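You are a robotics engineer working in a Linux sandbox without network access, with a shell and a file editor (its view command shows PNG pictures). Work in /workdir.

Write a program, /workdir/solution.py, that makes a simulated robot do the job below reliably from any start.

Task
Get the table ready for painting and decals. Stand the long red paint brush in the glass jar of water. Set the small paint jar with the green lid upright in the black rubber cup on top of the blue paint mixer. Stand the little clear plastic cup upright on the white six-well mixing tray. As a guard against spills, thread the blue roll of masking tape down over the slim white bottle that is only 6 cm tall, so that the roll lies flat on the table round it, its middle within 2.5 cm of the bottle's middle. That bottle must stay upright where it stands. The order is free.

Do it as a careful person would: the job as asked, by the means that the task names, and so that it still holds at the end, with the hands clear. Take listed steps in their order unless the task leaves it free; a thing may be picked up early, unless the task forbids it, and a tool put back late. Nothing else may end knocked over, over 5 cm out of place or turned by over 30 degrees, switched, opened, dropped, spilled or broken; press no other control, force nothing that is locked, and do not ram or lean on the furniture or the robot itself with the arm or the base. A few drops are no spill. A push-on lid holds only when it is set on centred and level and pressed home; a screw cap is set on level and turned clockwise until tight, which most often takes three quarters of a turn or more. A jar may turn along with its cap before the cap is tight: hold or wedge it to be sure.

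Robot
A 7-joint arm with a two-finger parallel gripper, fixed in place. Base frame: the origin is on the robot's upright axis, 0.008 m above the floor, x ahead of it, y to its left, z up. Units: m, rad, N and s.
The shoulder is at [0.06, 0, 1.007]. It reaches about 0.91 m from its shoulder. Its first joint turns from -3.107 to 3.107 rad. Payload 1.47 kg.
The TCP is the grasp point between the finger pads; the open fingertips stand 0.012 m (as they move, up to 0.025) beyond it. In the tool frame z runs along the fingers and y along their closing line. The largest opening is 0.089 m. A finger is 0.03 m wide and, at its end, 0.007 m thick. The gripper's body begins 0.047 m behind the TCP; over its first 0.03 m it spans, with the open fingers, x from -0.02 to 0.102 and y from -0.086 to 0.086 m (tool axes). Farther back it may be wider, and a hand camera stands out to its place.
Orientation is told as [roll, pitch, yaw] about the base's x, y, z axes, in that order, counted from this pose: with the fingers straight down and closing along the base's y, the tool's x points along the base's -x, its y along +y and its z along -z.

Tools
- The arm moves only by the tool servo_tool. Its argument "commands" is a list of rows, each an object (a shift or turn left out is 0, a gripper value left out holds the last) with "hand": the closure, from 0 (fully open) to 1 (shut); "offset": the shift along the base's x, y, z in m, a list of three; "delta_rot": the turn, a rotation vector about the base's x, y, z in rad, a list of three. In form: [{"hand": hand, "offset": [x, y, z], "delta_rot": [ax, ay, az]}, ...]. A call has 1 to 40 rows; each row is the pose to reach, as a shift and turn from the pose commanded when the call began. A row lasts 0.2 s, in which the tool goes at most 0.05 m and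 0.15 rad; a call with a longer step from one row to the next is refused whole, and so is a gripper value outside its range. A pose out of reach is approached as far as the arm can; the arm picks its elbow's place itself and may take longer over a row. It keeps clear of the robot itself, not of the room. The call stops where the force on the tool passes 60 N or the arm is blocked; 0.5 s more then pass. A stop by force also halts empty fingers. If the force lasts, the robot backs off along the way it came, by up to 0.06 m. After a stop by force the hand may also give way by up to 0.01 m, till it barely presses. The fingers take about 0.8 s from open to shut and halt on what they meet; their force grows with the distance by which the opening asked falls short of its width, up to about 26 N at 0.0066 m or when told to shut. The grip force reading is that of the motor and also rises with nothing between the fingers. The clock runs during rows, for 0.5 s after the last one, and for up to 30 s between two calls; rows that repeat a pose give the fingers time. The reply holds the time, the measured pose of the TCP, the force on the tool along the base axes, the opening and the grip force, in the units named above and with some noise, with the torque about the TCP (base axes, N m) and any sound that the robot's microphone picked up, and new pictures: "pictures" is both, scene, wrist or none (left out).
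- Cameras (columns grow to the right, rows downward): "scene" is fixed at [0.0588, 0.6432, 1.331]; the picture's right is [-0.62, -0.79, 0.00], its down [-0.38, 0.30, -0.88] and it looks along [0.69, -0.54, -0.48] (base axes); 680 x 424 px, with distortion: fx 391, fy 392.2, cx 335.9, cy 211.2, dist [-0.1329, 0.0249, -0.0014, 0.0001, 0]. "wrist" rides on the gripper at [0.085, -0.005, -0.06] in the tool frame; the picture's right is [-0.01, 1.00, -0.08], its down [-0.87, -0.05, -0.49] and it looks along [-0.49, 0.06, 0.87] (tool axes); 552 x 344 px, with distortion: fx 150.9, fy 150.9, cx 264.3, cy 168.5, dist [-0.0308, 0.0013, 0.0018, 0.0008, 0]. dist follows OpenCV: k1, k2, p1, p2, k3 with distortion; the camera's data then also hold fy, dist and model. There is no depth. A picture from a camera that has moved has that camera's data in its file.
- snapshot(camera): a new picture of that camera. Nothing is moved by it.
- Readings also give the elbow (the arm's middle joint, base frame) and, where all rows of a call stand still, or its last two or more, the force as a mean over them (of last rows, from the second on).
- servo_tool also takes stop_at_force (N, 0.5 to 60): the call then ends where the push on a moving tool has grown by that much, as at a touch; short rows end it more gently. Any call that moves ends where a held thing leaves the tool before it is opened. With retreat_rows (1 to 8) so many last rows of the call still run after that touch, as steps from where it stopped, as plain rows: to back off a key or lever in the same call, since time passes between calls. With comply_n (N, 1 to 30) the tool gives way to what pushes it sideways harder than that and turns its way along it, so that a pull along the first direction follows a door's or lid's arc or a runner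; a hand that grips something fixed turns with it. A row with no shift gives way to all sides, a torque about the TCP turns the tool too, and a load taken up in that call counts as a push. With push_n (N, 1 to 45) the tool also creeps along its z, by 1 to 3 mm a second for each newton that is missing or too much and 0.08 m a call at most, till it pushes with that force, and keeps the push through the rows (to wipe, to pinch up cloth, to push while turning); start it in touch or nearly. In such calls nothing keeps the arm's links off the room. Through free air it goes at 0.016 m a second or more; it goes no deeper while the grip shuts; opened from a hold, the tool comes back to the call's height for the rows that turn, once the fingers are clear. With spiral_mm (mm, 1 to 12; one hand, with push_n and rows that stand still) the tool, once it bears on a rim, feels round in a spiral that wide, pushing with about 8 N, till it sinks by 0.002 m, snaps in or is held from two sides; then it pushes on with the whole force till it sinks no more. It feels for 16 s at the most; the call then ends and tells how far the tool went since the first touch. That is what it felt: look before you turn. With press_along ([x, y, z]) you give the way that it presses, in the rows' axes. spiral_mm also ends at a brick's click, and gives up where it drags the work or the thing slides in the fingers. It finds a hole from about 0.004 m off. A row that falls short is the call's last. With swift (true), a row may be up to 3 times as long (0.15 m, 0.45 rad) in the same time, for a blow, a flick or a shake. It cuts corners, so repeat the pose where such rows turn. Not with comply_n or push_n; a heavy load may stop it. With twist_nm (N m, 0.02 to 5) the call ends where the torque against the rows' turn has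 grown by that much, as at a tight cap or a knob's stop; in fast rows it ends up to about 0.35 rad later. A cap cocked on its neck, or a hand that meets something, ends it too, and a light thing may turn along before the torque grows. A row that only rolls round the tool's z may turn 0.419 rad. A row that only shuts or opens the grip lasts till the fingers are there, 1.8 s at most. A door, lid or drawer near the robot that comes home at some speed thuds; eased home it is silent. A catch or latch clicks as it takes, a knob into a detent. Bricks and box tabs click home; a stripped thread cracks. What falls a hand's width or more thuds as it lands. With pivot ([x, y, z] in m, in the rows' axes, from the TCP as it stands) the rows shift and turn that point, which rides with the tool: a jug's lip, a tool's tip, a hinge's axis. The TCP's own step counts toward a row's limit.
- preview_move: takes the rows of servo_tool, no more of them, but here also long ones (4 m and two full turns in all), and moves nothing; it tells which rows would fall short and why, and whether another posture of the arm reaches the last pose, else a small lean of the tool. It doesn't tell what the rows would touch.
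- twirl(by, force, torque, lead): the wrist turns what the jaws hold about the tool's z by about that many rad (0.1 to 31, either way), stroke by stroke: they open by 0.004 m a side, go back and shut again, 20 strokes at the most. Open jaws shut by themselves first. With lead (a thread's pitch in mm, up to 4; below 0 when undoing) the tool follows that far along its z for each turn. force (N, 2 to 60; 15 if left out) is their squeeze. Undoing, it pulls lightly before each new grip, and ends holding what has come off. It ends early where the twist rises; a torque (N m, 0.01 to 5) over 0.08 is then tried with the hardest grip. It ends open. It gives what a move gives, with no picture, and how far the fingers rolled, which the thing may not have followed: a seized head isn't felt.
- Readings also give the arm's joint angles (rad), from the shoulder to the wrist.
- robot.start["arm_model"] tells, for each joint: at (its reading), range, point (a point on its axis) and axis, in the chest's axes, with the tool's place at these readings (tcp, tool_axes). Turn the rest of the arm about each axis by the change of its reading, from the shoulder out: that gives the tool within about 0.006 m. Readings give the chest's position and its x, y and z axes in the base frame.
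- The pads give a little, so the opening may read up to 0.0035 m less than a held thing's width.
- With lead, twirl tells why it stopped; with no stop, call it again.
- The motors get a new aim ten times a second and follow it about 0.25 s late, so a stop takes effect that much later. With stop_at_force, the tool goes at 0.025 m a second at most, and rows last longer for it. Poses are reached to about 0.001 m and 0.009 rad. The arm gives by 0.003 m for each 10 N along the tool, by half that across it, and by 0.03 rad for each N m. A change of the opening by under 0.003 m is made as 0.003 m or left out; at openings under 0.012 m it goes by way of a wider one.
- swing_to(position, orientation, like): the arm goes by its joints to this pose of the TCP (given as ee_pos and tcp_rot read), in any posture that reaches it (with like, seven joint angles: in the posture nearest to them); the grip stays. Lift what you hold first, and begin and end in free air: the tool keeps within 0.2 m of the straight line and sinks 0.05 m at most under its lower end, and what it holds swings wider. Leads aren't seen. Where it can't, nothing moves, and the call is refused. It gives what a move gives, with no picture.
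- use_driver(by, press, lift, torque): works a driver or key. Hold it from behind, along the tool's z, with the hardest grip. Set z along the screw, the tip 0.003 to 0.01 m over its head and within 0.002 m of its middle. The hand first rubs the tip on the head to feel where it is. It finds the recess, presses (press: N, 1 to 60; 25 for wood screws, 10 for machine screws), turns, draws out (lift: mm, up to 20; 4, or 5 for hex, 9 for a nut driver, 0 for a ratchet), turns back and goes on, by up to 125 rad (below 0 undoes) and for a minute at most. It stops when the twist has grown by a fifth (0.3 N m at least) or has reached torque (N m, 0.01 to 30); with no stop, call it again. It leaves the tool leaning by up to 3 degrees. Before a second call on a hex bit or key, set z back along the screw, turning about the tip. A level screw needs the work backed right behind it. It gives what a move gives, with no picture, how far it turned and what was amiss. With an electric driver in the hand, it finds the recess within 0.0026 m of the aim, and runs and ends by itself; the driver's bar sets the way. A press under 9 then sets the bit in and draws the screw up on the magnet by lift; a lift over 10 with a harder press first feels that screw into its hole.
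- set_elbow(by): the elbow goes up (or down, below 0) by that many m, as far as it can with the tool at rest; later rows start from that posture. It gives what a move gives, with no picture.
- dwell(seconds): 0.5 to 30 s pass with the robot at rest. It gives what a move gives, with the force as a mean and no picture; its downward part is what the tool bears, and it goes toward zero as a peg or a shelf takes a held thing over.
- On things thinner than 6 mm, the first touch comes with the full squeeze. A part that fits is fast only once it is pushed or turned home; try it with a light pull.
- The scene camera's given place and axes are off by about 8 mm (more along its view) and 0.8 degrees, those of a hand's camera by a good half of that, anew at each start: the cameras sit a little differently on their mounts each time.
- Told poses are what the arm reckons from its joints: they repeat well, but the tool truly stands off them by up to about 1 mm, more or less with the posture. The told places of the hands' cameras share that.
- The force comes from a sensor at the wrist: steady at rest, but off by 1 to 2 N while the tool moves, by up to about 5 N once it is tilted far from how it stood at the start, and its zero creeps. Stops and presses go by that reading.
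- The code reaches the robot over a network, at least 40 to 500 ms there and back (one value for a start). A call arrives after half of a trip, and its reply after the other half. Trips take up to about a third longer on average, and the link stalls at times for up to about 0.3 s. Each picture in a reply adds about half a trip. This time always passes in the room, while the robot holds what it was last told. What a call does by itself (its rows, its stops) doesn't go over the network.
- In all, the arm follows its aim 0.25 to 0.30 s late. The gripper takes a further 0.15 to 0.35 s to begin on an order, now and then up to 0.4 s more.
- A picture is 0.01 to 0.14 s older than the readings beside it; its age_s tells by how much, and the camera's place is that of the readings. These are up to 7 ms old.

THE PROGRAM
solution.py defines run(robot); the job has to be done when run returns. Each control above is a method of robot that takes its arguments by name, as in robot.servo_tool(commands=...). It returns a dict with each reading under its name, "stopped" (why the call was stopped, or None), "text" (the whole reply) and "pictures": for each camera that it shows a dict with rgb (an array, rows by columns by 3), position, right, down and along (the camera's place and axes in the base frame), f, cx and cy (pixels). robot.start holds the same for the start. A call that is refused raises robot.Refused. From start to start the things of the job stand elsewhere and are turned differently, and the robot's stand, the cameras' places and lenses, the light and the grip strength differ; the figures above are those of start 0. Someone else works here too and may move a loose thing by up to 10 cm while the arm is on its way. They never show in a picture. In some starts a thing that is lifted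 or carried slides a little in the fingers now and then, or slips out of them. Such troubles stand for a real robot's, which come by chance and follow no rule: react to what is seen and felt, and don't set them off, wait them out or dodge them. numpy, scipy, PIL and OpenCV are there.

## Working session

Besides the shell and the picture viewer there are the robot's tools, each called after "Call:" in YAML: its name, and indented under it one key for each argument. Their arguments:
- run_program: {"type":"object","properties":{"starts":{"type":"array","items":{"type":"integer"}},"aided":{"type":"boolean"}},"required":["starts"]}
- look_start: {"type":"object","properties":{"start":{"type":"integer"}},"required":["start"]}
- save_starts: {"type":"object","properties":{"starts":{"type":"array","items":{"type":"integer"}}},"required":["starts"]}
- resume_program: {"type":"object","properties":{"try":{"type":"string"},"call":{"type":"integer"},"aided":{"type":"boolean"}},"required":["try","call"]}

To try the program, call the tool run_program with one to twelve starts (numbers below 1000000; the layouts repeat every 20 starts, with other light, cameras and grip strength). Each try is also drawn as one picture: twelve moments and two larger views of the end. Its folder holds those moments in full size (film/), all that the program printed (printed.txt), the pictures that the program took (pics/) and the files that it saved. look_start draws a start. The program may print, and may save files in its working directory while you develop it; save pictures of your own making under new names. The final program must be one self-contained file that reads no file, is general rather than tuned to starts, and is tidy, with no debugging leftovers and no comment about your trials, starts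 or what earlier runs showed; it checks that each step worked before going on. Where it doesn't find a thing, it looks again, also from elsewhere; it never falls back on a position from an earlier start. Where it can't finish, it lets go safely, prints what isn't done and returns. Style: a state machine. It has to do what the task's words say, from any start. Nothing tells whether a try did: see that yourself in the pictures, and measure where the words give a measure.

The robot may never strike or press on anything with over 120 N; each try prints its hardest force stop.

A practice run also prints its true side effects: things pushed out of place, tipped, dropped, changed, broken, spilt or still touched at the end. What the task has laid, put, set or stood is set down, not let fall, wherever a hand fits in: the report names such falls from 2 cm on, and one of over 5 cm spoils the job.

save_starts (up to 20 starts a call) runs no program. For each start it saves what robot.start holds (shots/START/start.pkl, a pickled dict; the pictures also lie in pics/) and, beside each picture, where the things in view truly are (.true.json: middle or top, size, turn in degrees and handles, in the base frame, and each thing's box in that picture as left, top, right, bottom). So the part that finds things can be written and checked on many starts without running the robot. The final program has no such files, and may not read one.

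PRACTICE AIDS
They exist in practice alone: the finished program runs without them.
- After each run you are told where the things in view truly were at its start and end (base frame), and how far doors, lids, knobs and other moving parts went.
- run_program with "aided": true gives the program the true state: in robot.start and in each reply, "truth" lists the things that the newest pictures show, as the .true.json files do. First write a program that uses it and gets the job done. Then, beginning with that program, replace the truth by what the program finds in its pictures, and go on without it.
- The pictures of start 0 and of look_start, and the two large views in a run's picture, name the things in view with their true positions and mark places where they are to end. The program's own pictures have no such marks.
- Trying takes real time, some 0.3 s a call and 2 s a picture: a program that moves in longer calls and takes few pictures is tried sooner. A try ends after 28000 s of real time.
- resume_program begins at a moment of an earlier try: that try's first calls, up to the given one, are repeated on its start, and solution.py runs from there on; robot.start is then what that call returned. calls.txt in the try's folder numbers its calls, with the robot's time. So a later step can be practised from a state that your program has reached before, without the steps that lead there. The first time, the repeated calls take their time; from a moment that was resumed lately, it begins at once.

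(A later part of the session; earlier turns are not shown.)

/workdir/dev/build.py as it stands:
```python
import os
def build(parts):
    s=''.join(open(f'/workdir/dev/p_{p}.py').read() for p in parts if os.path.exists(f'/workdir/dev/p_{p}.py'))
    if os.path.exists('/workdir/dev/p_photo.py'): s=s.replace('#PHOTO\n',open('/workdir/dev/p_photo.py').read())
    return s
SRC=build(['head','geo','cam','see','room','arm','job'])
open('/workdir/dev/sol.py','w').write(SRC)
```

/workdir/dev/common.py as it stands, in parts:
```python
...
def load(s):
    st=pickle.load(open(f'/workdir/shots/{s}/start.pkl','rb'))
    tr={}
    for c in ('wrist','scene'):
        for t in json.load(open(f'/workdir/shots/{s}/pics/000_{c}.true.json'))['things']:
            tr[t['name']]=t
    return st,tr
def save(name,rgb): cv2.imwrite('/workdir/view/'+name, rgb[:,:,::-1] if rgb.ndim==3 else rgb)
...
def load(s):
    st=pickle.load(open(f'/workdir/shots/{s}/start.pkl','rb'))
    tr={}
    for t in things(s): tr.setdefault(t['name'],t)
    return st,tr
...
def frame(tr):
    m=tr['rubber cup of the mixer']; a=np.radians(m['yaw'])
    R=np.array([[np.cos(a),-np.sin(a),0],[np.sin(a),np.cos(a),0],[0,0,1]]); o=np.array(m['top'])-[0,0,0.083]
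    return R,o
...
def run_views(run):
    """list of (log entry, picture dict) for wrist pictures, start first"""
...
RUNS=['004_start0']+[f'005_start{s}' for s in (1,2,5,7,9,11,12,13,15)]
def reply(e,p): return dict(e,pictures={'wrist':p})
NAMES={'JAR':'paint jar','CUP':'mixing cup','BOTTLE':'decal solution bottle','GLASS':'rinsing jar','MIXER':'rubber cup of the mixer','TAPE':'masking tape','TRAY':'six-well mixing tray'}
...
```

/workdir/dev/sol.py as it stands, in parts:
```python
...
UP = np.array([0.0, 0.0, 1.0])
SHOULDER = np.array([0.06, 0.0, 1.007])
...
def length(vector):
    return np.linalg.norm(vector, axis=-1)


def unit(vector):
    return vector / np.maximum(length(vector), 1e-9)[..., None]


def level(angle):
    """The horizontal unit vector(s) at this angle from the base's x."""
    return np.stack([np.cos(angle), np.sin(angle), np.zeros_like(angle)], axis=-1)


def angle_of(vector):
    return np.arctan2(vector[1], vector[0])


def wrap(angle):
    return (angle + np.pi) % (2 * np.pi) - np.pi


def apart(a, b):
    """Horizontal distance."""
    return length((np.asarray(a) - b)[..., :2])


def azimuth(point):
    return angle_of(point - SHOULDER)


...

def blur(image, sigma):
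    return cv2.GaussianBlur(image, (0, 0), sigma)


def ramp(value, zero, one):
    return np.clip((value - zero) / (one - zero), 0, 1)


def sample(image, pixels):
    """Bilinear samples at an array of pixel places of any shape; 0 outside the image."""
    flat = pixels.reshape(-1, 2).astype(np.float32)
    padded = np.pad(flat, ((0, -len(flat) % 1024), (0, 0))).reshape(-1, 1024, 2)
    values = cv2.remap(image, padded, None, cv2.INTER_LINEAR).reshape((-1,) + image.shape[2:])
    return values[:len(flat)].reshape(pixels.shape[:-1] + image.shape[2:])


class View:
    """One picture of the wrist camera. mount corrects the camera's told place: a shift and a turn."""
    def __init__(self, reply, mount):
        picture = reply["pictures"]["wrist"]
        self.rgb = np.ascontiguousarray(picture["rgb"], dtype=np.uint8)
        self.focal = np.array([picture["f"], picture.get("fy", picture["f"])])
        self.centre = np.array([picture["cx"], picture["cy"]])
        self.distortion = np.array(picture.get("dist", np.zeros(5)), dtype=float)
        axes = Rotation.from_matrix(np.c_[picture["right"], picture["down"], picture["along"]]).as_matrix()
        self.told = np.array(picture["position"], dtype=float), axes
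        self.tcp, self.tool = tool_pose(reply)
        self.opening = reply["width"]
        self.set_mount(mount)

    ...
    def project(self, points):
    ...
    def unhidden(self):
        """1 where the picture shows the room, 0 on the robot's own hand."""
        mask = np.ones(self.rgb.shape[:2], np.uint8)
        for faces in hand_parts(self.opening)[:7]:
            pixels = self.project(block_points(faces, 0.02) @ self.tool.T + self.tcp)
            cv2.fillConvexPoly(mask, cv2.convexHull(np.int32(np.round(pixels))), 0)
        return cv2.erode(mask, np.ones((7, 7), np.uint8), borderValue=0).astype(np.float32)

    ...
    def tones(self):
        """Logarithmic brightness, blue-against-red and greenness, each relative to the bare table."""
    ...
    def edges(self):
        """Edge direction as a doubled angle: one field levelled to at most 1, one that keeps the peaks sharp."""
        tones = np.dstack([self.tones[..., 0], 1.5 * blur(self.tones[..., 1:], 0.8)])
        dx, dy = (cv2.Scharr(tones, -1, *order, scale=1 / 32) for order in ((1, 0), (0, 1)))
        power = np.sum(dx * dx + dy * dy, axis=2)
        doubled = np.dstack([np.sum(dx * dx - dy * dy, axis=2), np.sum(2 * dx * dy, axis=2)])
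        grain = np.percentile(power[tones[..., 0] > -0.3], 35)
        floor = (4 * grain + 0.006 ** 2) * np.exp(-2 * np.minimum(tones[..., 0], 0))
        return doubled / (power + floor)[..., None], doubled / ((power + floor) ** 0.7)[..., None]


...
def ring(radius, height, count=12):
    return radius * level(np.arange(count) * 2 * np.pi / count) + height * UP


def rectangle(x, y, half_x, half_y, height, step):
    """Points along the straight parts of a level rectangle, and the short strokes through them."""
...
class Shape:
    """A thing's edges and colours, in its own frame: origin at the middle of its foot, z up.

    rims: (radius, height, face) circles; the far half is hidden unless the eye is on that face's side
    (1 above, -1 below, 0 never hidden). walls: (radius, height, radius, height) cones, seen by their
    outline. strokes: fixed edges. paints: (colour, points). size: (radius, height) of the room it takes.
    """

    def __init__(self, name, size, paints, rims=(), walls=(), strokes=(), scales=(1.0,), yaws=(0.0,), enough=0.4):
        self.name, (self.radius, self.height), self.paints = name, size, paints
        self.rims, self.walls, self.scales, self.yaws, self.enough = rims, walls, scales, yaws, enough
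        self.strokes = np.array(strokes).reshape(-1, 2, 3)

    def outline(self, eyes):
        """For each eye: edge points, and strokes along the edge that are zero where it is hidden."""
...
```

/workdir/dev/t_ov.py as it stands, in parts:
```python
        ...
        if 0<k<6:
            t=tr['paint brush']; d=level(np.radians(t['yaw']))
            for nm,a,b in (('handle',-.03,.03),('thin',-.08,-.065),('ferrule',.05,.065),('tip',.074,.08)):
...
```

View /workdir/view/a.png

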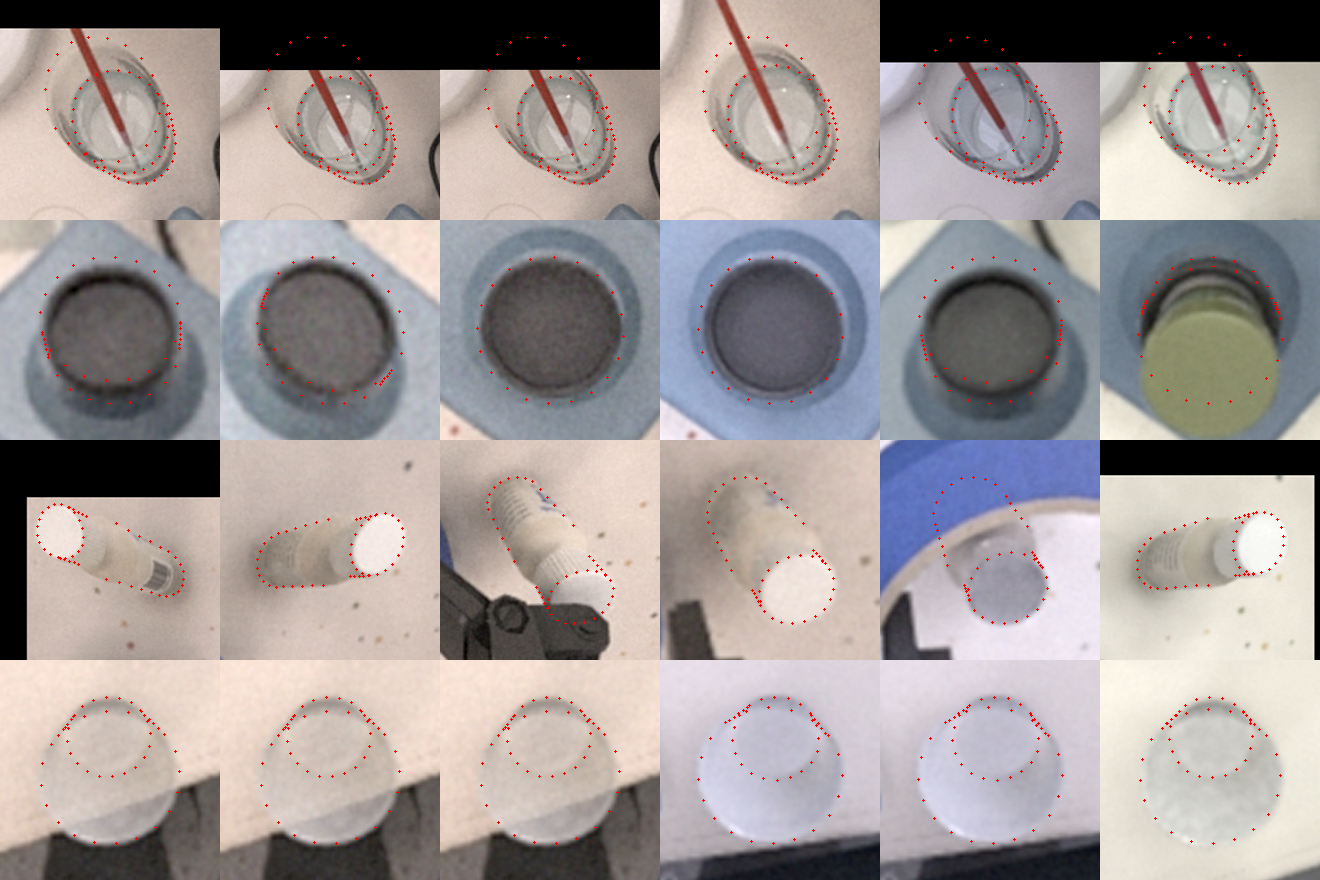

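```bash
cd /workdir/dev; cat > t_b.py <<'E'
import build,sol
from sol import *
from common import *
cal=pickle.load(open('cal.pkl','rb'))
ims=[]
for r in RUNS:
    V=run_views(r)
    if r==RUNS[0]: print([(i,e['tag']) for i,(e,p) in enumerate(V)])
    tr=load(int(r.split('start')[1]))[1]; t=tr['paint brush']; d=level(np.radians(t['yaw'])); n=np.cross(UP,d)
    if r==RUNS[0]: print(t)
    row=[]
    for k in (2,4,5):
        e,p=V[k]; v=View(reply(e,p),cal[r][0])
        a,b=np.meshgrid(np.linspace(-.1,.1,400),np.linspace(-.015,.015,60))
        im=sample(v.rgb,v.project(np.array(t['centre'])+a[...,None]*d+b[...,None]*n)).copy()
        for x in range(0,400,20): im[:5 if x%100 else 12,x]=(0,0,255)
        row.append(im)
    ims.append(np.hstack(row))
save('a.png',np.vstack(ims))
E
python t_b.py
```

```text
[(0, ''), (1, 'survey'), (2, 'survey'), (3, 'survey'), (4, 'look'), (5, 'hover'), (6, 'up'), (7, 'lift'), (8, 'turn'), (9, 'look'), (10, 'over'), (11, 'in'), (12, 'touch'), (13, 'touch'), (14, 'out'), (15, 'hover'), (16, 'down'), (17, 'look'), (18, 'over'), (19, 'touch'), (20, 'touch'), (21, 'up'), (22, 'hover'), (23, 'lift'), (24, 'look'), (25, 'over'), (26, 'touch'), (27, 'touch'), (28, 'up'), (29, 'hover'), (30, 'down'), (31, 'lift'), (32, 'over'), (33, 'touch'), (34, 'touch'), (35, 'up'), (36, 'back')]
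{'name': 'paint brush', 'centre': [0.379, 0.068, 0.755], 'size': [0.168, 0.006, 0.007], 'yaw': 138.0, 'tilt': 1, 'foot_top_z': [0.75, 0.76], 'box': [300, 100, 350, 149]}
```

View /workdir/view/a.png

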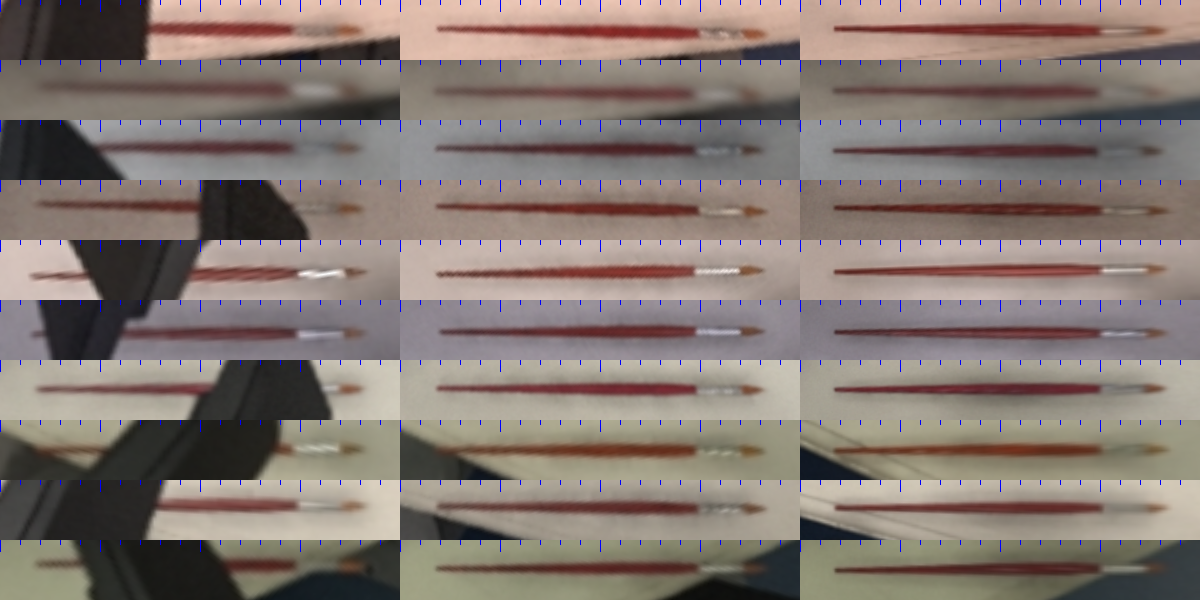

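```bash
cd /workdir/dev; python - <<'E'
s=open('p_see.py').read()
i=s.index('WELLS = ')
s=s[:i]
s=s.replace('''    def __init__(self, name, size, paints, rims=(), walls=(), strokes=(), scales=(1.0,), yaws=(0.0,), enough=0.4):
        self.name, (self.radius, self.height), self.paints = name, size, paints
        self.rims, self.walls, self.scales, self.yaws, self.enough = rims, walls, scales, yaws, enough
''','''    def __init__(self, name, size, paints, rims=(), walls=(), strokes=(), scales=(1.0,), yaws=(0.0,), enough=0.3):
        self.name, (self.radius, self.height), self.paints = name, size, paints
        self.rims, self.walls, self.scales, self.yaws, self.enough = rims, walls, scales, yaws, enough
''')
s+='''def along_axis(first, last, count):
    return np.outer(np.linspace(first, last, count), UP)


WELLS = [(x, y) for x in (-0.036, 0.0, 0.036) for y in (-0.018, 0.018)]
TAPE_HOLE = 0.0375
MIXER_SEAT = 0.083

JAR = Shape("paint jar", (0.0185, 0.044), [("green", np.vstack([ring(0.012, 0.040), ring(0.005, 0.040, 4)]))],
            rims=[(0.0182, 0.0435, 1), (0.0168, 0.001, -1)], walls=[(0.017, 0.002, 0.017, 0.027), (0.0185, 0.032, 0.0185, 0.043)])
CUP = Shape("plastic cup", (0.02, 0.037), [("frosted", np.vstack([ring(0.008, 0.012, 8), ring(0.011, 0.028)]))],
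            rims=[(0.0192, 0.037, 0), (0.014, 0.0, 0)], walls=[(0.014, 0.0, 0.019, 0.037)])
BOTTLE = Shape("white bottle", (0.014, 0.062), [("white", ring(0.005, 0.059, 8)), ("cream", ring(0.008, 0.03, 8))],
               rims=[(0.011, 0.0615, 1), (0.014, 0.0, -1)], walls=[(0.014, 0.002, 0.014, 0.04), (0.011, 0.05, 0.011, 0.061)])
GLASS = Shape("glass jar", (0.032, 0.082), [("teal", np.vstack([ring(0.02, 0.04), ring(0.01, 0.02, 6)]))],
              rims=[(0.032, 0.003, -1), (0.03, 0.047, 0), (0.029, 0.082, 0)], walls=[(0.032, 0.004, 0.032, 0.066)])
MIXER = Shape("paint mixer", (0.023, 0.092), [("slate", ring(0.045, 0.058, 16)), ("black", ring(0.014, 0.088))],
              rims=[(0.023, 0.091, 1), (0.023, 0.078, -1)], walls=[(0.023, 0.078, 0.023, 0.091)])
TAPE = Shape("masking tape", (0.055, 0.0245), [("blue", ring(0.048, 0.0245, 20)), ("not blue", ring(0.033, 0.0245))],
             rims=[(0.055, 0.024, 1), (0.0405, 0.0245, 1), (0.055, 0.0, -1)], scales=(1.0, 0.94, 1.06))
TRAY = Shape("mixing tray", (0.07, 0.01),
             [("white", ring(0.03, 0.01)), ("white", np.array(rectangle(0, 0, 0.053, 0.035, 0.01, 0.03))[:, 0])],
             strokes=rectangle(0, 0, 0.058, 0.04, 0.009, 0.02) + [s for x, y in WELLS for s in rectangle(x, y, 0.0142, 0.0142, 0.01, 0.02)],
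             yaws=np.arange(18) * np.pi / 18)
LAMP = Shape("lamp", (0.085, 0.025), [("white", ring(0.068, 0.02, 20)), ("not white", ring(0.1, 0.01, 20))],
             rims=[(0.083, 0.016, 1)])
BRUSH = Shape("paint brush", (0.003, 0.168),
              [("red", along_axis(0.083, 0.085, 2)), ("red", along_axis(0.002, 0.130, 40)),
               ("not red", np.vstack([along_axis(0.135, 0.150, 8), along_axis(-0.02, -0.003, 8)])),
               ("not red", np.vstack([ring(0.011, z, 4)[1::2] for z in (0.02, 0.06, 0.1, 0.12)]))],
              walls=[(0.0014, 0.0, 0.0026, 0.06), (0.0026, 0.06, 0.003, 0.1), (0.003, 0.1, 0.0025, 0.132), (0.0022, 0.132, 0.0018, 0.164)])


# ---------------------------------------------------------------- finding things
# A pose is seven numbers: the thing's middle, its yaw, pitch and roll, and its scale.

def pose_axes(poses):
    return Rotation.from_euler("ZYX", poses[..., 3:6]).as_matrix()


class Thing:
    def __init__(self, shape, pose, score=0.0):
        self.shape, self.pose, self.score = shape, np.array(pose, dtype=float), score
        self.middle, self.axes, self.scale = self.pose[:3], pose_axes(self.pose), self.pose[6]
        self.radius, self.height, self.axis = shape.radius * self.scale, shape.height * self.scale, self.axes[:, 2]
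        self.foot, self.top = (self.middle + side * self.axis * self.height / 2 for side in (-1, 1))
        self.tilt = np.arccos(np.clip(self.axis[2], -1, 1))


def place(shape, poses, axes, points):
    return poses[:, None, :3] + (points - UP * shape.height / 2) @ (axes.transpose(0, 2, 1) * poses[:, 6, None, None])


def colour_match(shape, views, poses, paints):
    """From 0 to 1 for each pose: are the thing's colours seen where they should be?"""
    axes, result = pose_axes(poses), 1.0
    for colour, points in paints:
        points, agreeing, seen = place(shape, poses, axes, points), 0.0, 0.0
        for view in views:
            sums = sample(view.colour(colour), view.project(points)).mean(axis=1)
            weight = (0.3 / length(poses[:, :3] - view.eye)) ** 2
            agreeing, seen = agreeing + weight * sums[:, 0], seen + weight * sums[:, 1]
        result = result * agreeing / np.maximum(seen, 0.15)
    return result


def edge_match(shape, views, poses, sharpness):
    """For each pose: how much of the thing's outline lies on edges that run the same way."""
    axes, agreeing, seen, longest = pose_axes(poses), 0.0, 0.0, 0.0
    for view in views:
        eyes = np.einsum("ni,nij->nj", view.eye - poses[:, :3], axes) / poses[:, 6:] + UP * shape.height / 2
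        points, strokes = shape.outline(eyes)
        starts, ends = (view.project(place(shape, poses, axes, points + side * strokes / 2)) for side in (-1, 1))
        (dx, dy), span = np.moveaxis(ends - starts, 2, 0), length(ends - starts) + 1e-6
        cosine, sine, shown = np.moveaxis(sample(view.edges[sharpness], (starts + ends) / 2), 2, 0)
        agreeing = agreeing + np.maximum((cosine * (dy * dy - dx * dx) - sine * 2 * dx * dy) / span, -0.3 * span).sum(axis=1)
        seen = seen + (shown * span).sum(axis=1)
        longest = np.maximum(longest, np.median(span, axis=1) * span.shape[1] * (shown.max(axis=1) > 0))
    return np.maximum(agreeing, 0) / np.maximum(seen, 0.4 * longest + 1)


def match(shape, views, poses, sharpness=1):
    return colour_match(shape, views, poses, shape.paints) * edge_match(shape, views, poses, sharpness)


def best_of(poses, scores, count):
    return poses[np.argsort(-scores, kind="stable")[:count]]


def polish(shape, views, poses, spread):
    """The best pose near these, by rounds of ever smaller random changes."""
    random = np.random.default_rng(0)
    for step, sharpness in enumerate((0, 0, 0, 1, 1, 1, 2, 2, 2, 2)):
        changes = random.normal(size=(100 * np.count_nonzero(spread), 7)) * spread * 0.72 ** step
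        poses = np.vstack([poses, poses[random.integers(len(poses), size=len(changes))] + changes])
        poses = best_of(poses, match(shape, views, poses, sharpness), 12)
    return Thing(shape, poses[0], match(shape, views, poses[:1])[0])


def search(shape, views, spot, reach, lying=False):
    """The best pose of a thing that rests at the height of spot, within reach of it."""
    step = min(0.004, shape.radius)
    cells = np.mgrid[-reach:reach:step, -reach:reach:step, 0:1].reshape(3, -1).T
    cells = cells[length(cells) < reach] + spot + UP * (shape.radius if lying else shape.height / 2)
    colour, points = shape.paints[0]
    cells = cells[sum(sample(view.colour_nearby(colour), view.project(cells)) for view in views) > 0.02]
    if not len(cells):
        return Thing(shape, [*spot, 0, 0, 0, 1])
    poses = np.c_[cells, np.tile([0, lying * np.pi / 2, 0, 1], (len(cells), 1))]
    yaws = np.arange(0, 2 * np.pi, 0.008 / shape.height) if lying else shape.yaws
    variants = np.array([[0, 0, 0, yaw, 0, 0, scale - 1] for yaw, scale in product(yaws, shape.scales)])
    poses = best_of(poses, colour_match(shape, views, poses, shape.paints[:1]), 50000 // len(variants))
    poses = (poses[:, None] + variants).reshape(-1, 7)
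    poses = best_of(poses, colour_match(shape, views, poses, shape.paints), 4000)
    poses = best_of(poses, match(shape, views, poses, 0), 30)
    return polish(shape, views, poses, [step, step, 0, (len(yaws) > 1) * 4 / len(yaws), 0, 0, (len(shape.scales) > 1) * 0.03])

'''
open('p_see.py','w').write(s)
s=open('p_photo.py').read()
s=s.replace('''        """Edge direction as a doubled angle: one field levelled to at most 1, one that keeps the peaks sharp."""''','''        """Edge direction as a doubled angle, with the mask: blurred, levelled to at most 1, and with sharp peaks."""''')
s=s.replace('''        return doubled / (power + floor)[..., None], doubled / ((power + floor) ** 0.7)[..., None]
''','''        levelled, sharp = (doubled / ((power + floor) ** exponent)[..., None] for exponent in (1.0, 0.7))
        return [np.dstack([field * self.unhidden[..., None], self.unhidden]) for field in (blur(levelled, 1.5), levelled, sharp)]

    def colour(self, name):
        """How well each pixel fits a colour (or does not, if the name begins with "not"), with the mask."""
        if name not in self.colours:
            fit = 1.0
            for tone, (low, high, softness) in zip(cv2.split(self.tones), COLOURS[name.removeprefix("not ")]):
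                fit = fit * ramp(tone, low - softness, low) * ramp(tone, high + softness, high)
            self.colours[name] = np.dstack([self.unhidden * (1 - fit if name.startswith("not ") else fit), self.unhidden])
        return self.colours[name]

    def colour_nearby(self, name):
        return blur(self.colour(name)[..., 0], 12)
''')
open('p_photo.py','w').write(s)
s=open('p_cam.py').read()
s=s.replace('''        self.opening = reply["width"]
''','''        self.opening, self.colours = reply["width"], {}
''')
s=s.replace('''def blur(image''','''ANY = (-9.0, 9.0, 1.0)
# Ranges (low, high, softness) of brightness, blue-against-red and greenness; see View.tones.
COLOURS = {
    "green": ((-9.0, -0.3, 0.2), (-0.4, 0.0, 0.1), (0.09, 9.0, 0.05)),
    "white": ((-0.55, 9.0, 0.2), (0.04, 0.14, 0.03), (-0.04, 0.025, 0.02)),
    "frosted": ((-0.5, -0.04, 0.1), (0.035, 0.14, 0.025), (-0.04, 0.015, 0.02)),
    "cream": ((-0.7, 0.05, 0.2), (-0.16, -0.02, 0.03), (-0.02, 0.035, 0.02)),
    "teal": ((-0.8, -0.1, 0.1), (0.035, 0.15, 0.03), (0.01, 0.06, 0.025)),
    "black": ((-9.0, -1.0, 0.3), (-0.1, 0.16, 0.1), (-0.06, 0.05, 0.05)),
    "slate": ((-1.2, -0.3, 0.2), (0.22, 0.42, 0.08), (-0.07, 0.03, 0.04)),
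    "blue": ((-1.5, -0.2, 0.3), (0.52, 9.0, 0.12), ANY),
    "red": (ANY, (-9.0, -0.14, 0.12), (-9.0, -0.08, 0.065))}


def blur(image''',1)
open('p_cam.py','w').write(s)
E
cat > t_s.py <<'E'
import build,sol,time,sys
from sol import *
from common import *
cal=pickle.load(open('cal.pkl','rb'))
N=dict(NAMES,BRUSH='paint brush',LAMP=None)
for r in RUNS:
    tr=load(int(r.split('start')[1]))[1]; V=[View(reply(e,p),cal[r][0]) for e,p in run_views(r)[:5]]; R,o=frame(tr)
    line=f'{r[4:]:8s} f{V[0].focal[0]:.0f}'; t0=time.time()
    for key,n in N.items():
        c=np.array(tr[n].get('centre',tr[n].get('top'))) if n else o+R@[.051,.295,0]
        th=search(getattr(sol,key),V,np.array([.3,.1,cal[r][1]]),.8,key=='BRUSH')
        line+=f' {key[:3]} {th.score:.2f}/{1000*apart(th.middle,c):4.1f}'
        if key=='BRUSH': line+=f"/{np.degrees(wrap(th.pose[3]-np.radians(tr[n]['yaw']))):.0f}"
    print(line,f'{time.time()-t0:.0f}s')
E
python t_s.py
```

```text
start0   f151 JAR 0.78/ 1.3 CUP 0.48/ 1.2 BOT 0.62/ 2.5 GLA 0.56/ 3.6 MIX 0.62/ 1.2 TAP 0.97/ 1.6 TRA 0.36/460.6 BRU 0.84/ 1.9/1 LAM 0.70/ 5.3 12s
start1   f130 JAR 0.68/ 2.2 CUP 0.62/ 0.3 BOT 0.61/ 2.6 GLA 0.53/ 1.0 MIX 0.58/ 5.2 TAP 0.89/ 2.3 TRA 0.37/465.4 BRU 0.45/ 4.3/-0 LAM 0.77/11.5 12s
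start2   f152 JAR 0.78/ 1.4 CUP 0.48/ 1.4 BOT 0.50/ 0.9 GLA 0.57/ 0.9 MIX 0.55/ 6.3 TAP 0.93/ 0.4 TRA 0.29/394.9 BRU 0.66/ 2.3/0 LAM 0.63/ 8.1 11s
start5   f191 JAR 0.71/ 1.5 CUP 0.50/ 2.5 BOT 0.53/ 1.8 GLA 0.48/ 2.3 MIX 0.47/ 9.0 TAP 0.90/ 2.4 TRA 0.35/451.5 BRU 0.74/ 2.0/1 LAM 0.81/ 9.6 10s
start7   f157 JAR 0.81/ 0.3 CUP 0.52/ 1.1 BOT 0.71/ 0.1 GLA 0.47/ 3.6 MIX 0.71/ 0.5 TAP 0.96/ 1.6 TRA 0.35/391.7 BRU 0.74/ 2.3/-1 LAM 0.77/ 5.3 11s
start9   f204 JAR 0.76/ 0.8 CUP 0.64/ 1.4 BOT 0.53/ 1.0 GLA 0.66/ 3.8 MIX 0.60/ 3.0 TAP 0.86/ 1.9 TRA 0.33/444.4 BRU 0.78/ 2.4/-0 LAM 0.87/ 6.9 11s
start11  f250 JAR 0.78/ 1.1 CUP 0.77/ 1.6 BOT 0.60/ 1.0 GLA 0.63/ 2.9 MIX 0.65/ 1.0 TAP 0.98/ 0.8 TRA 0.39/299.4 BRU 0.87/ 1.7/0 LAM 0.83/ 5.9 10s
start12  f137 JAR 0.73/ 3.4 CUP 0.52/ 4.6 BOT 0.61/ 3.3 GLA 0.59/ 1.7 MIX 0.60/ 6.5 TAP 0.93/ 3.0 TRA 0.41/355.1 BRU 0.63/ 1.6/-0 LAM 0.81/11.1 13s
start13  f146 JAR 0.68/ 2.0 CUP 0.62/ 1.2 BOT 0.63/ 2.0 GLA 0.63/ 1.8 MIX 0.59/ 4.9 TAP 0.98/ 0.3 TRA 0.39/463.1 BRU 0.82/ 3.5/0 LAM 0.81/ 6.2 11s
start15  f146 JAR 0.75/ 1.8 CUP 0.56/ 1.3 BOT 0.60/ 1.7 GLA 0.47/ 2.7 MIX 0.39/ 6.2 TAP 0.97/ 0.9 TRA 0.61/ 1.3 BRU 0.64/ 2.2/0 LAM 0.70/11.2 14s
```

```bash
cd /workdir/dev; python - <<'E'
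s=open('p_see.py').read()
s=s.replace('''strokes: fixed edges. paints: (colour, points). size: (radius, height) of the room it takes.''','''strokes: fixed edges. paints, and details that depend on the yaw: (colour, points).
    size: (radius, height) of the room it takes. enough: the least match that counts as seeing it.''')
s=s.replace('''    def __init__(self, name, size, paints, rims=(), walls=(), strokes=(), scales=(1.0,), yaws=(0.0,), enough=0.3):
        self.name, (self.radius, self.height), self.paints = name, size, paints
''','''    def __init__(self, name, size, paints, details=(), rims=(), walls=(), strokes=(), scales=(1.0,), yaws=(0.0,), enough=0.3):
        self.name, (self.radius, self.height), self.paints, self.all_paints = name, size, paints, [*paints, *details]
''')
s=s.replace('''[("white", ring(0.03, 0.01)), ("white", np.array(rectangle(0, 0, 0.053, 0.035, 0.01, 0.03))[:, 0])],''','''[("white", ring(0.032, 0.01)), ("not white", ring(0.08, 0.0, 16))],
             [("white", np.array(rectangle(0, 0, 0.054, 0.036, 0.01, 0.03))[:, 0]),
              ("not white", np.array(rectangle(0, 0, 0.068, 0.05, 0.005, 0.03))[:, 0])],''')
s=s.replace('''[("red", along_axis(0.083, 0.085, 2)), ("red",''','''[("red", along_axis(0.083, 0.085, 2))],
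              [("red",''')
s=s.replace("return colour_match(shape, views, poses, shape.paints) *","return colour_match(shape, views, poses, shape.all_paints) *")
i=s.index("    colour, points = shape.paints[0]"); j=s.index("    poses = best_of(poses, match(shape, views, poses, 0), 30)")
s=s[:i]+'''    nearby = sum(sample(view.colour_nearby(shape.paints[0][0]), view.project(cells)) for view in views)
    likely = nearby >= min(0.02, nearby.max())
    poses = np.c_[cells, np.tile([0, lying * np.pi / 2, 0, 1], (len(cells), 1))][likely]
    yaws = np.arange(0, 2 * np.pi, 0.008 / shape.height) if lying else shape.yaws
    variants = np.array([[0, 0, 0, yaw, 0, 0, scale - 1] for yaw, scale in product(yaws, shape.scales)])
    poses = best_of(poses, colour_match(shape, views, poses, shape.paints) + 0.01 * nearby[likely], 30000 // len(variants))
    poses = (poses[:, None] + variants).reshape(-1, 7)
    poses = best_of(poses, colour_match(shape, views, poses, shape.all_paints), 4000)
'''+s[j:]
open('p_see.py','w').write(s)
E
cat > t_fit.py <<'E'
# fit the shapes' rims to the pictures at the true places
import build,sol,time,sys
from sol import *
from common import *
cal=pickle.load(open('cal.pkl','rb'))
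data={k:[] for k in NAMES}
for r in RUNS:
    tr=load(int(r.split('start')[1]))[1]; z0=cal[r][1]
    for k,(e,p) in enumerate(run_views(r)):
        if e['tag'] not in ('survey','look','hover','turn','over'): continue
        v=View(reply(e,p),cal[r][0])
        for key,n in NAMES.items():
            c=np.array(tr[n].get('centre',tr[n].get('top')))
            if any(t['name']==n and length(c-t.get('centre',t.get('top')))<.002 for t in e['truth']) and length(c-v.eye)<.5:
                sh=getattr(sol,key); data[key].append((v,np.array([[c[0],c[1],tr['masking tape']['foot_top_z'][0]+sh.height/2,np.radians(tr[n]['yaw']),0,0,tr[n]['size'][0]/.11 if key=='TAPE' else 1]])))
ims=[]
for key in ('GLASS','MIXER','JAR','CUP','BOTTLE','TAPE'):
    sh=getattr(sol,key); rr=np.arange(0.005,0.065,0.0005); hh=np.arange(-.005,0.105,0.0005); M=np.zeros((2,len(hh),len(rr)));W=M+1e-6
    a=np.arange(24)*np.pi/12; R,H,A=np.meshgrid(rr,hh,a)
    for v,pose in data[key][::2]:
        foot=pose[0,:3]-UP*sh.height/2; P=foot+pose[0,6]*R[...,None]*level(A)+H[...,None]*UP; uv=v.project(P); d=unit(v.project(P+1e-4*level(A+np.pi/2))-uv)
        f=sample(v.edges[1],uv); s=f[...,0]*(d[...,1]**2-d[...,0]**2)-f[...,1]*2*d[...,0]*d[...,1]
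        near=(level(a)@(v.eye-foot))>0
        for i,m in enumerate((near,~near)): M[i]+=s[...,m].sum(-1); W[i]+=f[...,m,2].sum(-1)
    M=np.clip(M/W,0,1)**1.5; im=cv2.resize(np.uint8(255*np.dstack([M[0],M[1],M[1]])[::-1]),None,fx=2,fy=2)
    for x in np.arange(.01,.065,.01): im[::4,int((x-.005)*4000)+1]=(255,255,0)
    for y in np.arange(0,.105,.01): im[im.shape[0]-1-int((y+.005)*4000),::4]=(255,255,0)
    ims.append(im)
save('a.png',np.hstack(ims))
E
python t_fit.py
```

```text
(no output)
```

View /workdir/view/a.png

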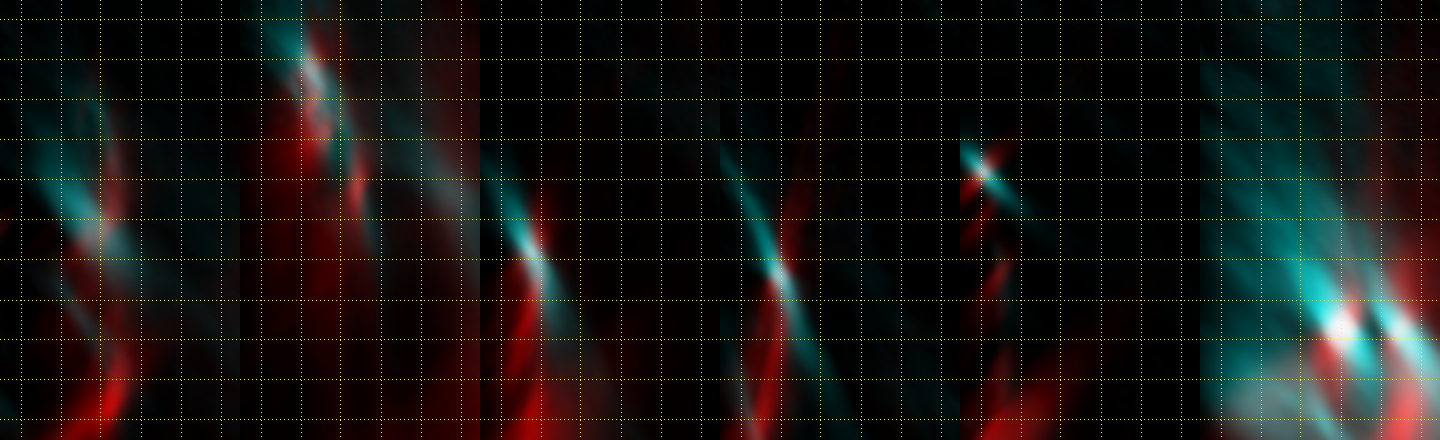

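```bash
cd /workdir/dev; python - <<'E'
s=open('p_see.py').read()
s=s.replace("rims=[(0.032, 0.003, -1), (0.03, 0.047, 0), (0.029, 0.082, 0)]","rims=[(0.0315, 0.003, -1), (0.029, 0.046, 0)]")
s=s.replace("rims=[(0.023, 0.091, 1), (0.023, 0.078, -1)], walls=[(0.023, 0.078, 0.023, 0.091)]","rims=[(0.0224, 0.089, 1), (0.034, 0.058, -1)]")
s=s.replace('("black", ring(0.014, 0.088))','("black", ring(0.017, 0.086))')
s=s.replace("rims=[(0.0182, 0.0435, 1)","rims=[(0.018, 0.0428, 1)").replace("rims=[(0.0192, 0.037, 0), (0.014, 0.0, 0)]","rims=[(0.0194, 0.0366, 0), (0.0145, 0.0, -1)]")
s=s.replace("rims=[(0.055, 0.024, 1), (0.0405, 0.0245, 1)","rims=[(0.055, 0.0235, 1), (0.0405, 0.024, 1)")
open('p_see.py','w').write(s)
E
cat > t_s.py <<'E'
import build,sol,time,sys
from sol import *
from common import *
from multiprocessing import Pool
cv2.setNumThreads(1)
cal=pickle.load(open('cal.pkl','rb'))
N=dict(NAMES,BRUSH='paint brush',LAMP=None)
if len(sys.argv)>1: N={k:N[k] for k in sys.argv[1:]}
cm=sol.colour_match
def job(r):
    tr=load(int(r.split('start')[1]))[1]; V=[View(reply(e,p),cal[r][0]) for e,p in run_views(r)[:5]]; R,o=frame(tr)
    line=f'{r[9:]:2s}'
    for key,n in N.items():
        c=np.array(tr[n].get('centre',tr[n].get('top'))) if n else o+R@[.051,.295,0]; sh=getattr(sol,key)
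        sol.colour_match=cm
        th=search(sh,V,np.array([.3,.1,cal[r][1]]),.8,key=='BRUSH')
        sol.colour_match=lambda s,v,P,p: cm(s,v,P,p)*(apart(P[:,:3],c)>max(.04,sh.radius,sh.height*.7))
        fa=search(sh,V,np.array([.3,.1,cal[r][1]]),.8,key=='BRUSH')
        line+=f' {key[:3]} {th.score:.2f}:{fa.score:.2f}/{1000*apart(th.middle,c):.1f}'.replace('0.','.')
        if key=='LAMP' and len(N)<3: line+=str(np.round((th.middle-o)@R,3))
    return line
with Pool(2) as P:
    for l in P.imap(job,RUNS): print(l)
E
OMP_NUM_THREADS=1 OPENBLAS_NUM_THREADS=1 python t_s.py
```

```text
0  JAR .79:.12/1.0 CUP .55:.27/1.3 BOT .62:.21/2.5 GLA .71:.08/3.3 MIX .76:.04/1.0 TAP .97:.17/1.6 TRA .28:.18/1.6 BRU .84:.08/1.9 LAM .70:.32/5.3
1  JAR .70:.35/2.2 CUP .68:.37/.0 BOT .61:.26/2.6 GLA .65:.18/1.2 MIX .71:.03/2.5 TAP .90:.20/2.2 TRA .36:.13/4.0 BRU .45:.28/4.3 LAM .77:.34/11.5
2  JAR .80:.17/1.1 CUP .55:.27/1.2 BOT .50:.20/.9 GLA .72:.17/1.2 MIX .70:.07/2.0 TAP .93:.15/.5 TRA .27:.11/1.8 BRU .66:.18/2.3 LAM .63:.22/8.1
5  JAR .74:.20/1.5 CUP .52:.32/2.0 BOT .53:.13/1.8 GLA .64:.12/2.4 MIX .71:.03/3.0 TAP .91:.13/2.2 TRA .48:.12/3.0 BRU .74:.08/2.0 LAM .81:.25/9.6
7  JAR .83:.16/.5 CUP .58:.35/1.3 BOT .71:.09/.1 GLA .59:.12/3.9 MIX .85:.11/.7 TAP .96:.15/1.3 TRA .38:.11/.7 BRU .74:.09/2.3 LAM .77:.25/5.3
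9  JAR .78:.04/.4 CUP .73:.36/1.2 BOT .53:.14/1.0 GLA .79:.07/4.2 MIX .80:.02/.9 TAP .88:.15/2.0 TRA .48:.15/1.0 BRU .78:.14/2.4 LAM .87:.27/6.9
11 JAR .78:.32/.8 CUP .80:.36/1.7 BOT .60:.10/1.0 GLA .71:.14/2.7 MIX .83:.04/.9 TAP .98:.19/.7 TRA .64:.16/.4 BRU .87:.11/1.7 LAM .83:.29/5.9
12 JAR .75:.12/2.9 CUP .62:.40/4.2 BOT .61:.15/3.3 GLA .77:.21/1.1 MIX .76:.04/3.0 TAP .94:.17/2.6 TRA .42:.15/4.3 BRU .63:.06/1.6 LAM .81:.26/11.1
13 JAR .69:.28/1.9 CUP .71:.44/.9 BOT .63:.18/2.0 GLA .79:.07/1.9 MIX .80:.03/2.3 TAP .98:.18/.4 TRA .46:.23/1.1 BRU .82:.06/3.5 LAM .81:.44/6.2
15 JAR .76:.23/1.4 CUP .61:.32/1.3 BOT .60:.20/1.7 GLA .60:.10/1.8 MIX .52:.10/4.6 TAP .97:.14/1.1 TRA .61:.10/1.0 BRU .64:.18/2.0 LAM .70:.25/11.2
```

```bash
cd /workdir/dev; cat > t_l.py <<'E'
import build,sol
from sol import *
from common import *
st,tr=load(0)
am=st['arm_model']; print({k:v for k,v in am.items() if k!='joints'}); 
for j in am['joints']: print(j)
print([k for k in st])
allt={}
for s in range(20):
    st,tr=load(s)
    for k in (20,40):
        if 'rubber cup of the mixer' not in tr or 'paint brush' not in tr: st,tr=load(s+k)
    R,o=frame(tr); b=tr['paint brush']; c=np.array(b['centre']); y=np.radians(b['yaw'])
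    sh=o+R@[-.11,.16,0]
    print(s,'brush',np.round((c-o)@R,3)[:2],'yaw',round(np.degrees(wrap(y-angle_of(R[:,0])))),'spin',round(wrap(y+np.pi-azimuth(c-.031*level(y))),2),'r',round(apart(c,SHOULDER),2),'shade r',round(apart(sh,SHOULDER),2),'az',round(azimuth(sh),2),'mixer az',round(azimuth(o),2),'start az',round(azimuth(np.array(st['ee_pos'])),2),np.round(st['joint angles'],1).tolist())
    for t in tr.values():
        if 'size' in t: allt.setdefault(t['name'],(np.round((np.array(t.get('centre',t.get('top')))-o)@R,3).tolist(),t['size']))
for k,v in allt.items(): print(k,*v)
E
python t_l.py
```

```text
{'at': [-1.4865, -0.77772, 0.75014, 2.14501, 0.49812, 1.61513, 2.26474], 'range': [[-3.05433, 3.05433], [-2.02458, 2.05949], [-3.05433, 3.05433], [-0.05236, 3.15905], [-3.05433, 3.05433], [-1.65806, 3.10669], [-3.05433, 3.05433]], 'point': [[0.06, 0.0, 0.0], [0.06, 0.0, 0.0], [0.0427, 0.2048, 0.2088], [0.0806, 0.1806, 0.2357], [0.3262, -0.0563, 0.3187], [0.3262, -0.0563, 0.3187], [0.3748, -0.1147, 0.2217]], 'axis': [[0.0, 0.0, 1.0], [0.9964, 0.0843, 0.0], [-0.0591, 0.6991, 0.7126], [0.688, 0.5457, -0.4783], [0.6394, -0.7677, 0.0439], [0.7684, 0.6399, -0.0012], [-0.0011, -0.0005, -1.0]], 'slides': [False, False, False, False, False, False, False], 'tcp': [0.3746, -0.1148, 0.0719], 'tool_axes': [[-1.0, -0.0004, 0.0011], [-0.0004, 1.0, -0.0005], [-0.0011, -0.0005, -1.0]]}Traceback (most recent call last):
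  File "/workdir/dev/t_l.py", line 6, in <module>
    for j in am['joints']: print(j)
             ~~^^^^^^^^^^
KeyError: 'joints'
```

```bash
cd /workdir/dev; sed -i '/^am=/d;/^for j in am/d' t_l.py; python t_l.py; cat t_geo.py | head -40
```

```text
['stopped', 'text', 't', 'ee_pos', 'tcp_rot', 'ft_force', 'moment', 'width', 'grip_force', 'joint angles', 'elbow', 'chest position', 'chest axes', 'pictures', 'arm_model']
0 brush [-0.221 -0.11 ] yaw -173 spin -0.87 r 0.33 shade r 0.62 az 0.26 mixer az -0.05 start az -0.35 [-1.5, -0.8, 0.8, 2.1, 0.5, 1.6, 2.3]
1 brush [-0.068 -0.111] yaw -172 spin -0.5 r 0.49 shade r 0.67 az 0.19 mixer az -0.1 start az 0.09 [1.4, -0.8, -0.9, 2.0, -0.6, 1.7, -2.5]
2 brush [-0.269 -0.059] yaw 173 spin -0.91 r 0.36 shade r 0.63 az -0.73 mixer az -1.05 start az -1.33 [-1.3, -0.2, -0.0, 1.8, -0.0, 1.6, 1.8]
3 brush [-0.159 -0.076] yaw 12 spin 2.4 r 0.46 shade r 0.68 az 0.37 mixer az 0.08 start az -0.49 [-0.7, -0.2, 0.2, 1.9, 0.1, 1.4, 2.6]
4 brush [-0.202 -0.076] yaw -9 spin 1.89 r 0.37 shade r 0.62 az 0.3 mixer az -0.01 start az 0.62 [0.9, -0.3, -0.2, 2.0, -0.1, 1.5, -2.5]
5 brush [-0.186 -0.079] yaw -172 spin -0.77 r 0.39 shade r 0.64 az 0.2 mixer az -0.1 start az 0.76 [0.7, 0.1, 0.1, 1.5, -0.0, 1.6, -2.4]
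6 brush [-0.158 -0.121] yaw 174 spin -0.9 r 0.35 shade r 0.61 az 0.41 mixer az 0.09 start az 0.96 [0.9, 0.1, 0.1, 1.4, -0.0, 1.6, -2.2]
7 brush [-0.142 -0.082] yaw -2 spin 2.08 r 0.42 shade r 0.64 az 0.4 mixer az 0.11 start az 1.14 [1.1, -0.3, 0.0, 1.8, 0.0, 1.6, -2.0]
8 brush [-0.083 -0.095] yaw 173 spin -0.72 r 0.46 shade r 0.63 az 0.11 mixer az -0.2 start az 0.04 [1.4, -0.9, -0.8, 2.0, -0.6, 1.8, -2.4]
9 brush [-0.153 -0.071] yaw -14 spin 1.91 r 0.41 shade r 0.62 az 1.0 mixer az 0.69 start az 1.54 [1.5, 0.0, 0.0, 1.7, -0.0, 1.4, -1.6]
10 brush [-0.11  -0.084] yaw -8 spin 2.14 r 0.38 shade r 0.58 az 0.18 mixer az -0.15 start az 0.32 [1.2, -0.6, -0.6, 2.1, -0.4, 1.5, -2.4]
11 brush [-0.16  -0.076] yaw 167 spin -1.01 r 0.39 shade r 0.61 az 0.28 mixer az -0.04 start az 0.77 [0.8, -0.1, 0.0, 1.8, 0.0, 1.5, -2.4]
12 brush [-0.185 -0.092] yaw 155 spin -1.36 r 0.35 shade r 0.61 az 1.14 mixer az 0.82 start az 1.84 [1.8, -0.0, 0.0, 1.7, 0.0, 1.5, -1.3]
13 brush [-0.239 -0.098] yaw 164 spin -1.16 r 0.33 shade r 0.62 az 0.32 mixer az -0.0 start az 0.07 [1.5, -0.6, -1.0, 1.9, -0.5, 1.6, -2.6]
14 brush [-0.202 -0.102] yaw 3 spin 2.24 r 0.4 shade r 0.67 az 0.35 mixer az 0.06 start az 0.93 [0.9, 0.1, 0.0, 1.6, 0.0, 1.5, -2.2]
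15 brush [-0.233 -0.098] yaw -155 spin -0.3 r 0.34 shade r 0.62 az -0.64 mixer az -0.96 start az -1.5 [-1.5, -0.2, -0.0, 1.9, -0.0, 1.4, 1.6]
16 brush [-0.247 -0.071] yaw -172 spin -0.85 r 0.37 shade r 0.64 az 1.13 mixer az 0.83 start az 1.49 [1.5, 0.1, 0.0, 1.4, -0.0, 1.7, -1.6]
17 brush [-0.221 -0.057] yaw -1 spin 2.02 r 0.42 shade r 0.66 az 0.31 mixer az 0.01 start az 0.28 [1.4, -0.7, -0.7, 2.0, -0.5, 1.7, -2.4]
18 brush [-0.194 -0.063] yaw -13 spin 1.87 r 0.39 shade r 0.62 az 1.02 mixer az 0.71 start az 0.37 [1.2, -0.6, -0.6, 2.1, -0.3, 1.5, -2.4]
19 brush [-0.338 -0.071] yaw -168 spin -1.11 r 0.35 shade r 0.65 az 0.22 mixer az -0.08 start az -0.07 [1.4, -1.1, -0.8, 2.1, -0.7, 1.8, -2.4]
paint brush [-0.221, -0.11, 0.003] [0.168, 0.006, 0.007]
rinsing jar [0.05, 0.126, 0.041] [0.064, 0.064, 0.082]
paint jar [-0.125, 0.013, 0.02] [0.034, 0.034, 0.041]
rubber cup of the mixer [0.0, 0.0, 0.083] [0.039, 0.039]
mixing cup [-0.343, -0.062, 0.019] [0.04, 0.038, 0.037]
six-well mixing tray [-0.328, 0.362, 0.005] [0.116, 0.08, 0.01]
masking tape [-0.31, 0.039, 0.012] [0.109, 0.109, 0.024]
decal solution bottle [-0.21, 0.109, 0.03] [0.028, 0.028, 0.061]
jar lid [-0.125, 0.013, 0.038] [0.037, 0.037, 0.012]
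paint mixer [0.0, 0.0, 0.036] [0.11, 0.12, 0.073]
paint mixer plug [0.198, 0.06, 0.14] [0.036, 0.04, 0.043]
bottle cap [-0.21, 0.11, 0.058] [0.022, 0.022, 0.012]
front seat base [-0.456, -0.045, 0.005] [0.016, 0.014, 0.006]
model seat [-0.393, 0.059, 0.013] [0.016, 0.013, 0.021]
seat painting stick [-0.392, 0.069, 0.001] [0.15, 0.018, 0.002]
white work table [-0.66, 0.133, 0.0] [1.56, 0.48]
brush cap [-0.599, 0.078, 0.039] [0.027, 0.027, 0.058]
sprue nippers [-0.492, 0.029, 0.006] [0.045, 0.117, 0.008]
half-round file [-0.564, -0.029, 0.005] [0.196, 0.018, 0.004]
spare wheel carrier [-0.578, 0.014, 0.003] [0.027, 0.018, 0.002]
cement bottle [-0.599, 0.078, 0.029] [0.041, 0.041, 0.053]
desk lamp [-0.027, 0.227, 0.228] [0.17, 0.374, 0.456]
import build
from sol import *
from common import *
cal={}
for r in RUNS:
    V=run_views(r); z0=load(int(r.split('start')[1]))[1]['masking tape']['foot_top_z'][0]
    cal[r]=calibrate([View(reply(*V[i]),np.zeros(6)) for i in range(5)]); print(r,np.round(cal[r][0]*1000,1),round((cal[r][1]-z0)*1000,1))
pickle.dump(cal,open('cal.pkl','wb'))
names={'paint jar':(.025,.06),'mixing cup':(.025,.06),'decal solution bottle':(.025,.075),'rinsing jar':(.04,.1),'rubber cup of the mixer':(.04,.11),'masking tape':(.06,.04)}
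acc={n:0 for n in names}; cnt=dict.fromkeys(names,0); tray=[];lamp=[];mix=[]
a=np.linspace(0,2*np.pi,32,endpoint=False)
for r in RUNS:
    tr=load(int(r.split('start')[1]))[1]; z0=tr['masking tape']['foot_top_z'][0]; Rt,o=frame(tr)
    for k,(e,p) in enumerate(run_views(r)):
        v=View(reply(e,p),cal[r][0])
        for n,(rm,hm) in names.items():
            c=np.array(tr[n].get('centre',tr[n].get('top')))
            if not any(t['name']==n and length(c-t.get('centre',t.get('top')))<.002 for t in e['truth']) or length(c-v.eye)>.28: continue
            h,rr=np.mgrid[0:hm:.0005,0:rm:.0005]; s=tr[n]['size'][0]/.11 if n=='masking tape' else 1
            P=at_height(c,z0)+s*(h[...,None,None]*UP+rr[...,None,None]*level(a)); uv=v.project(P); t=unit(v.project(P+.001*level(a+np.pi/2))-uv)
            f=sample(v.edges[1],uv); w=sample(v.unhidden,uv)
            acc[n]=acc[n]+(-(f[...,0]*(t[...,0]**2-t[...,1]**2)+f[...,1]*2*t[...,0]*t[...,1])*w).sum(-1); cnt[n]=cnt[n]+w.sum(-1)
        t=tr['six-well mixing tray']
        y,x=np.mgrid[-.055:.055:.0005,-.07:.07:.0005]
        if e['tag']=='look' and length(v.eye-t['centre'])<.25: tray.append(sample(v.rgb,v.project(np.dstack([x,y,0*x])@turn(UP*np.radians(t['yaw'])).T+at_height(t['centre'],z0+.01))))
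        y,x=np.mgrid[-.11:.11:.001,-.14:.14:.001]
        if e['tag']=='look' and k<12 and k>6: lamp.append(sample(v.rgb,v.project(np.dstack([x+.051,y+.295,0*x+.02])@Rt.T+o)))
        if k==3: mix.append(sample(v.rgb,v.project(np.dstack([x,y,0*x+.062])@Rt.T+o)))
ims=[]
for n in names:
    m=acc[n]/cnt[n]; pk=np.argwhere((m==ndimage.maximum_filter(m,5))&(m>.35*m.max()))
    print(n,[(float(b)/2,float(a)/2,round(float(m[a,b]/m.max()),2)) for a,b in pk])
    im=cv2.applyColorMap(np.uint8(np.clip(m/m.max(),0,1)*255),cv2.COLORMAP_VIRIDIS)[::-1,:,::-1]; ims.append(np.pad(im,((220-len(im),0),(0,4),(0,0))))
top=cv2.resize(np.hstack(ims),(1120,440))
save('a.png',np.vstack([top,np.hstack([np.uint8(np.mean(tray,0)),lamp[0],lamp[4],np.uint8(np.mean(mix,0))])]))
```

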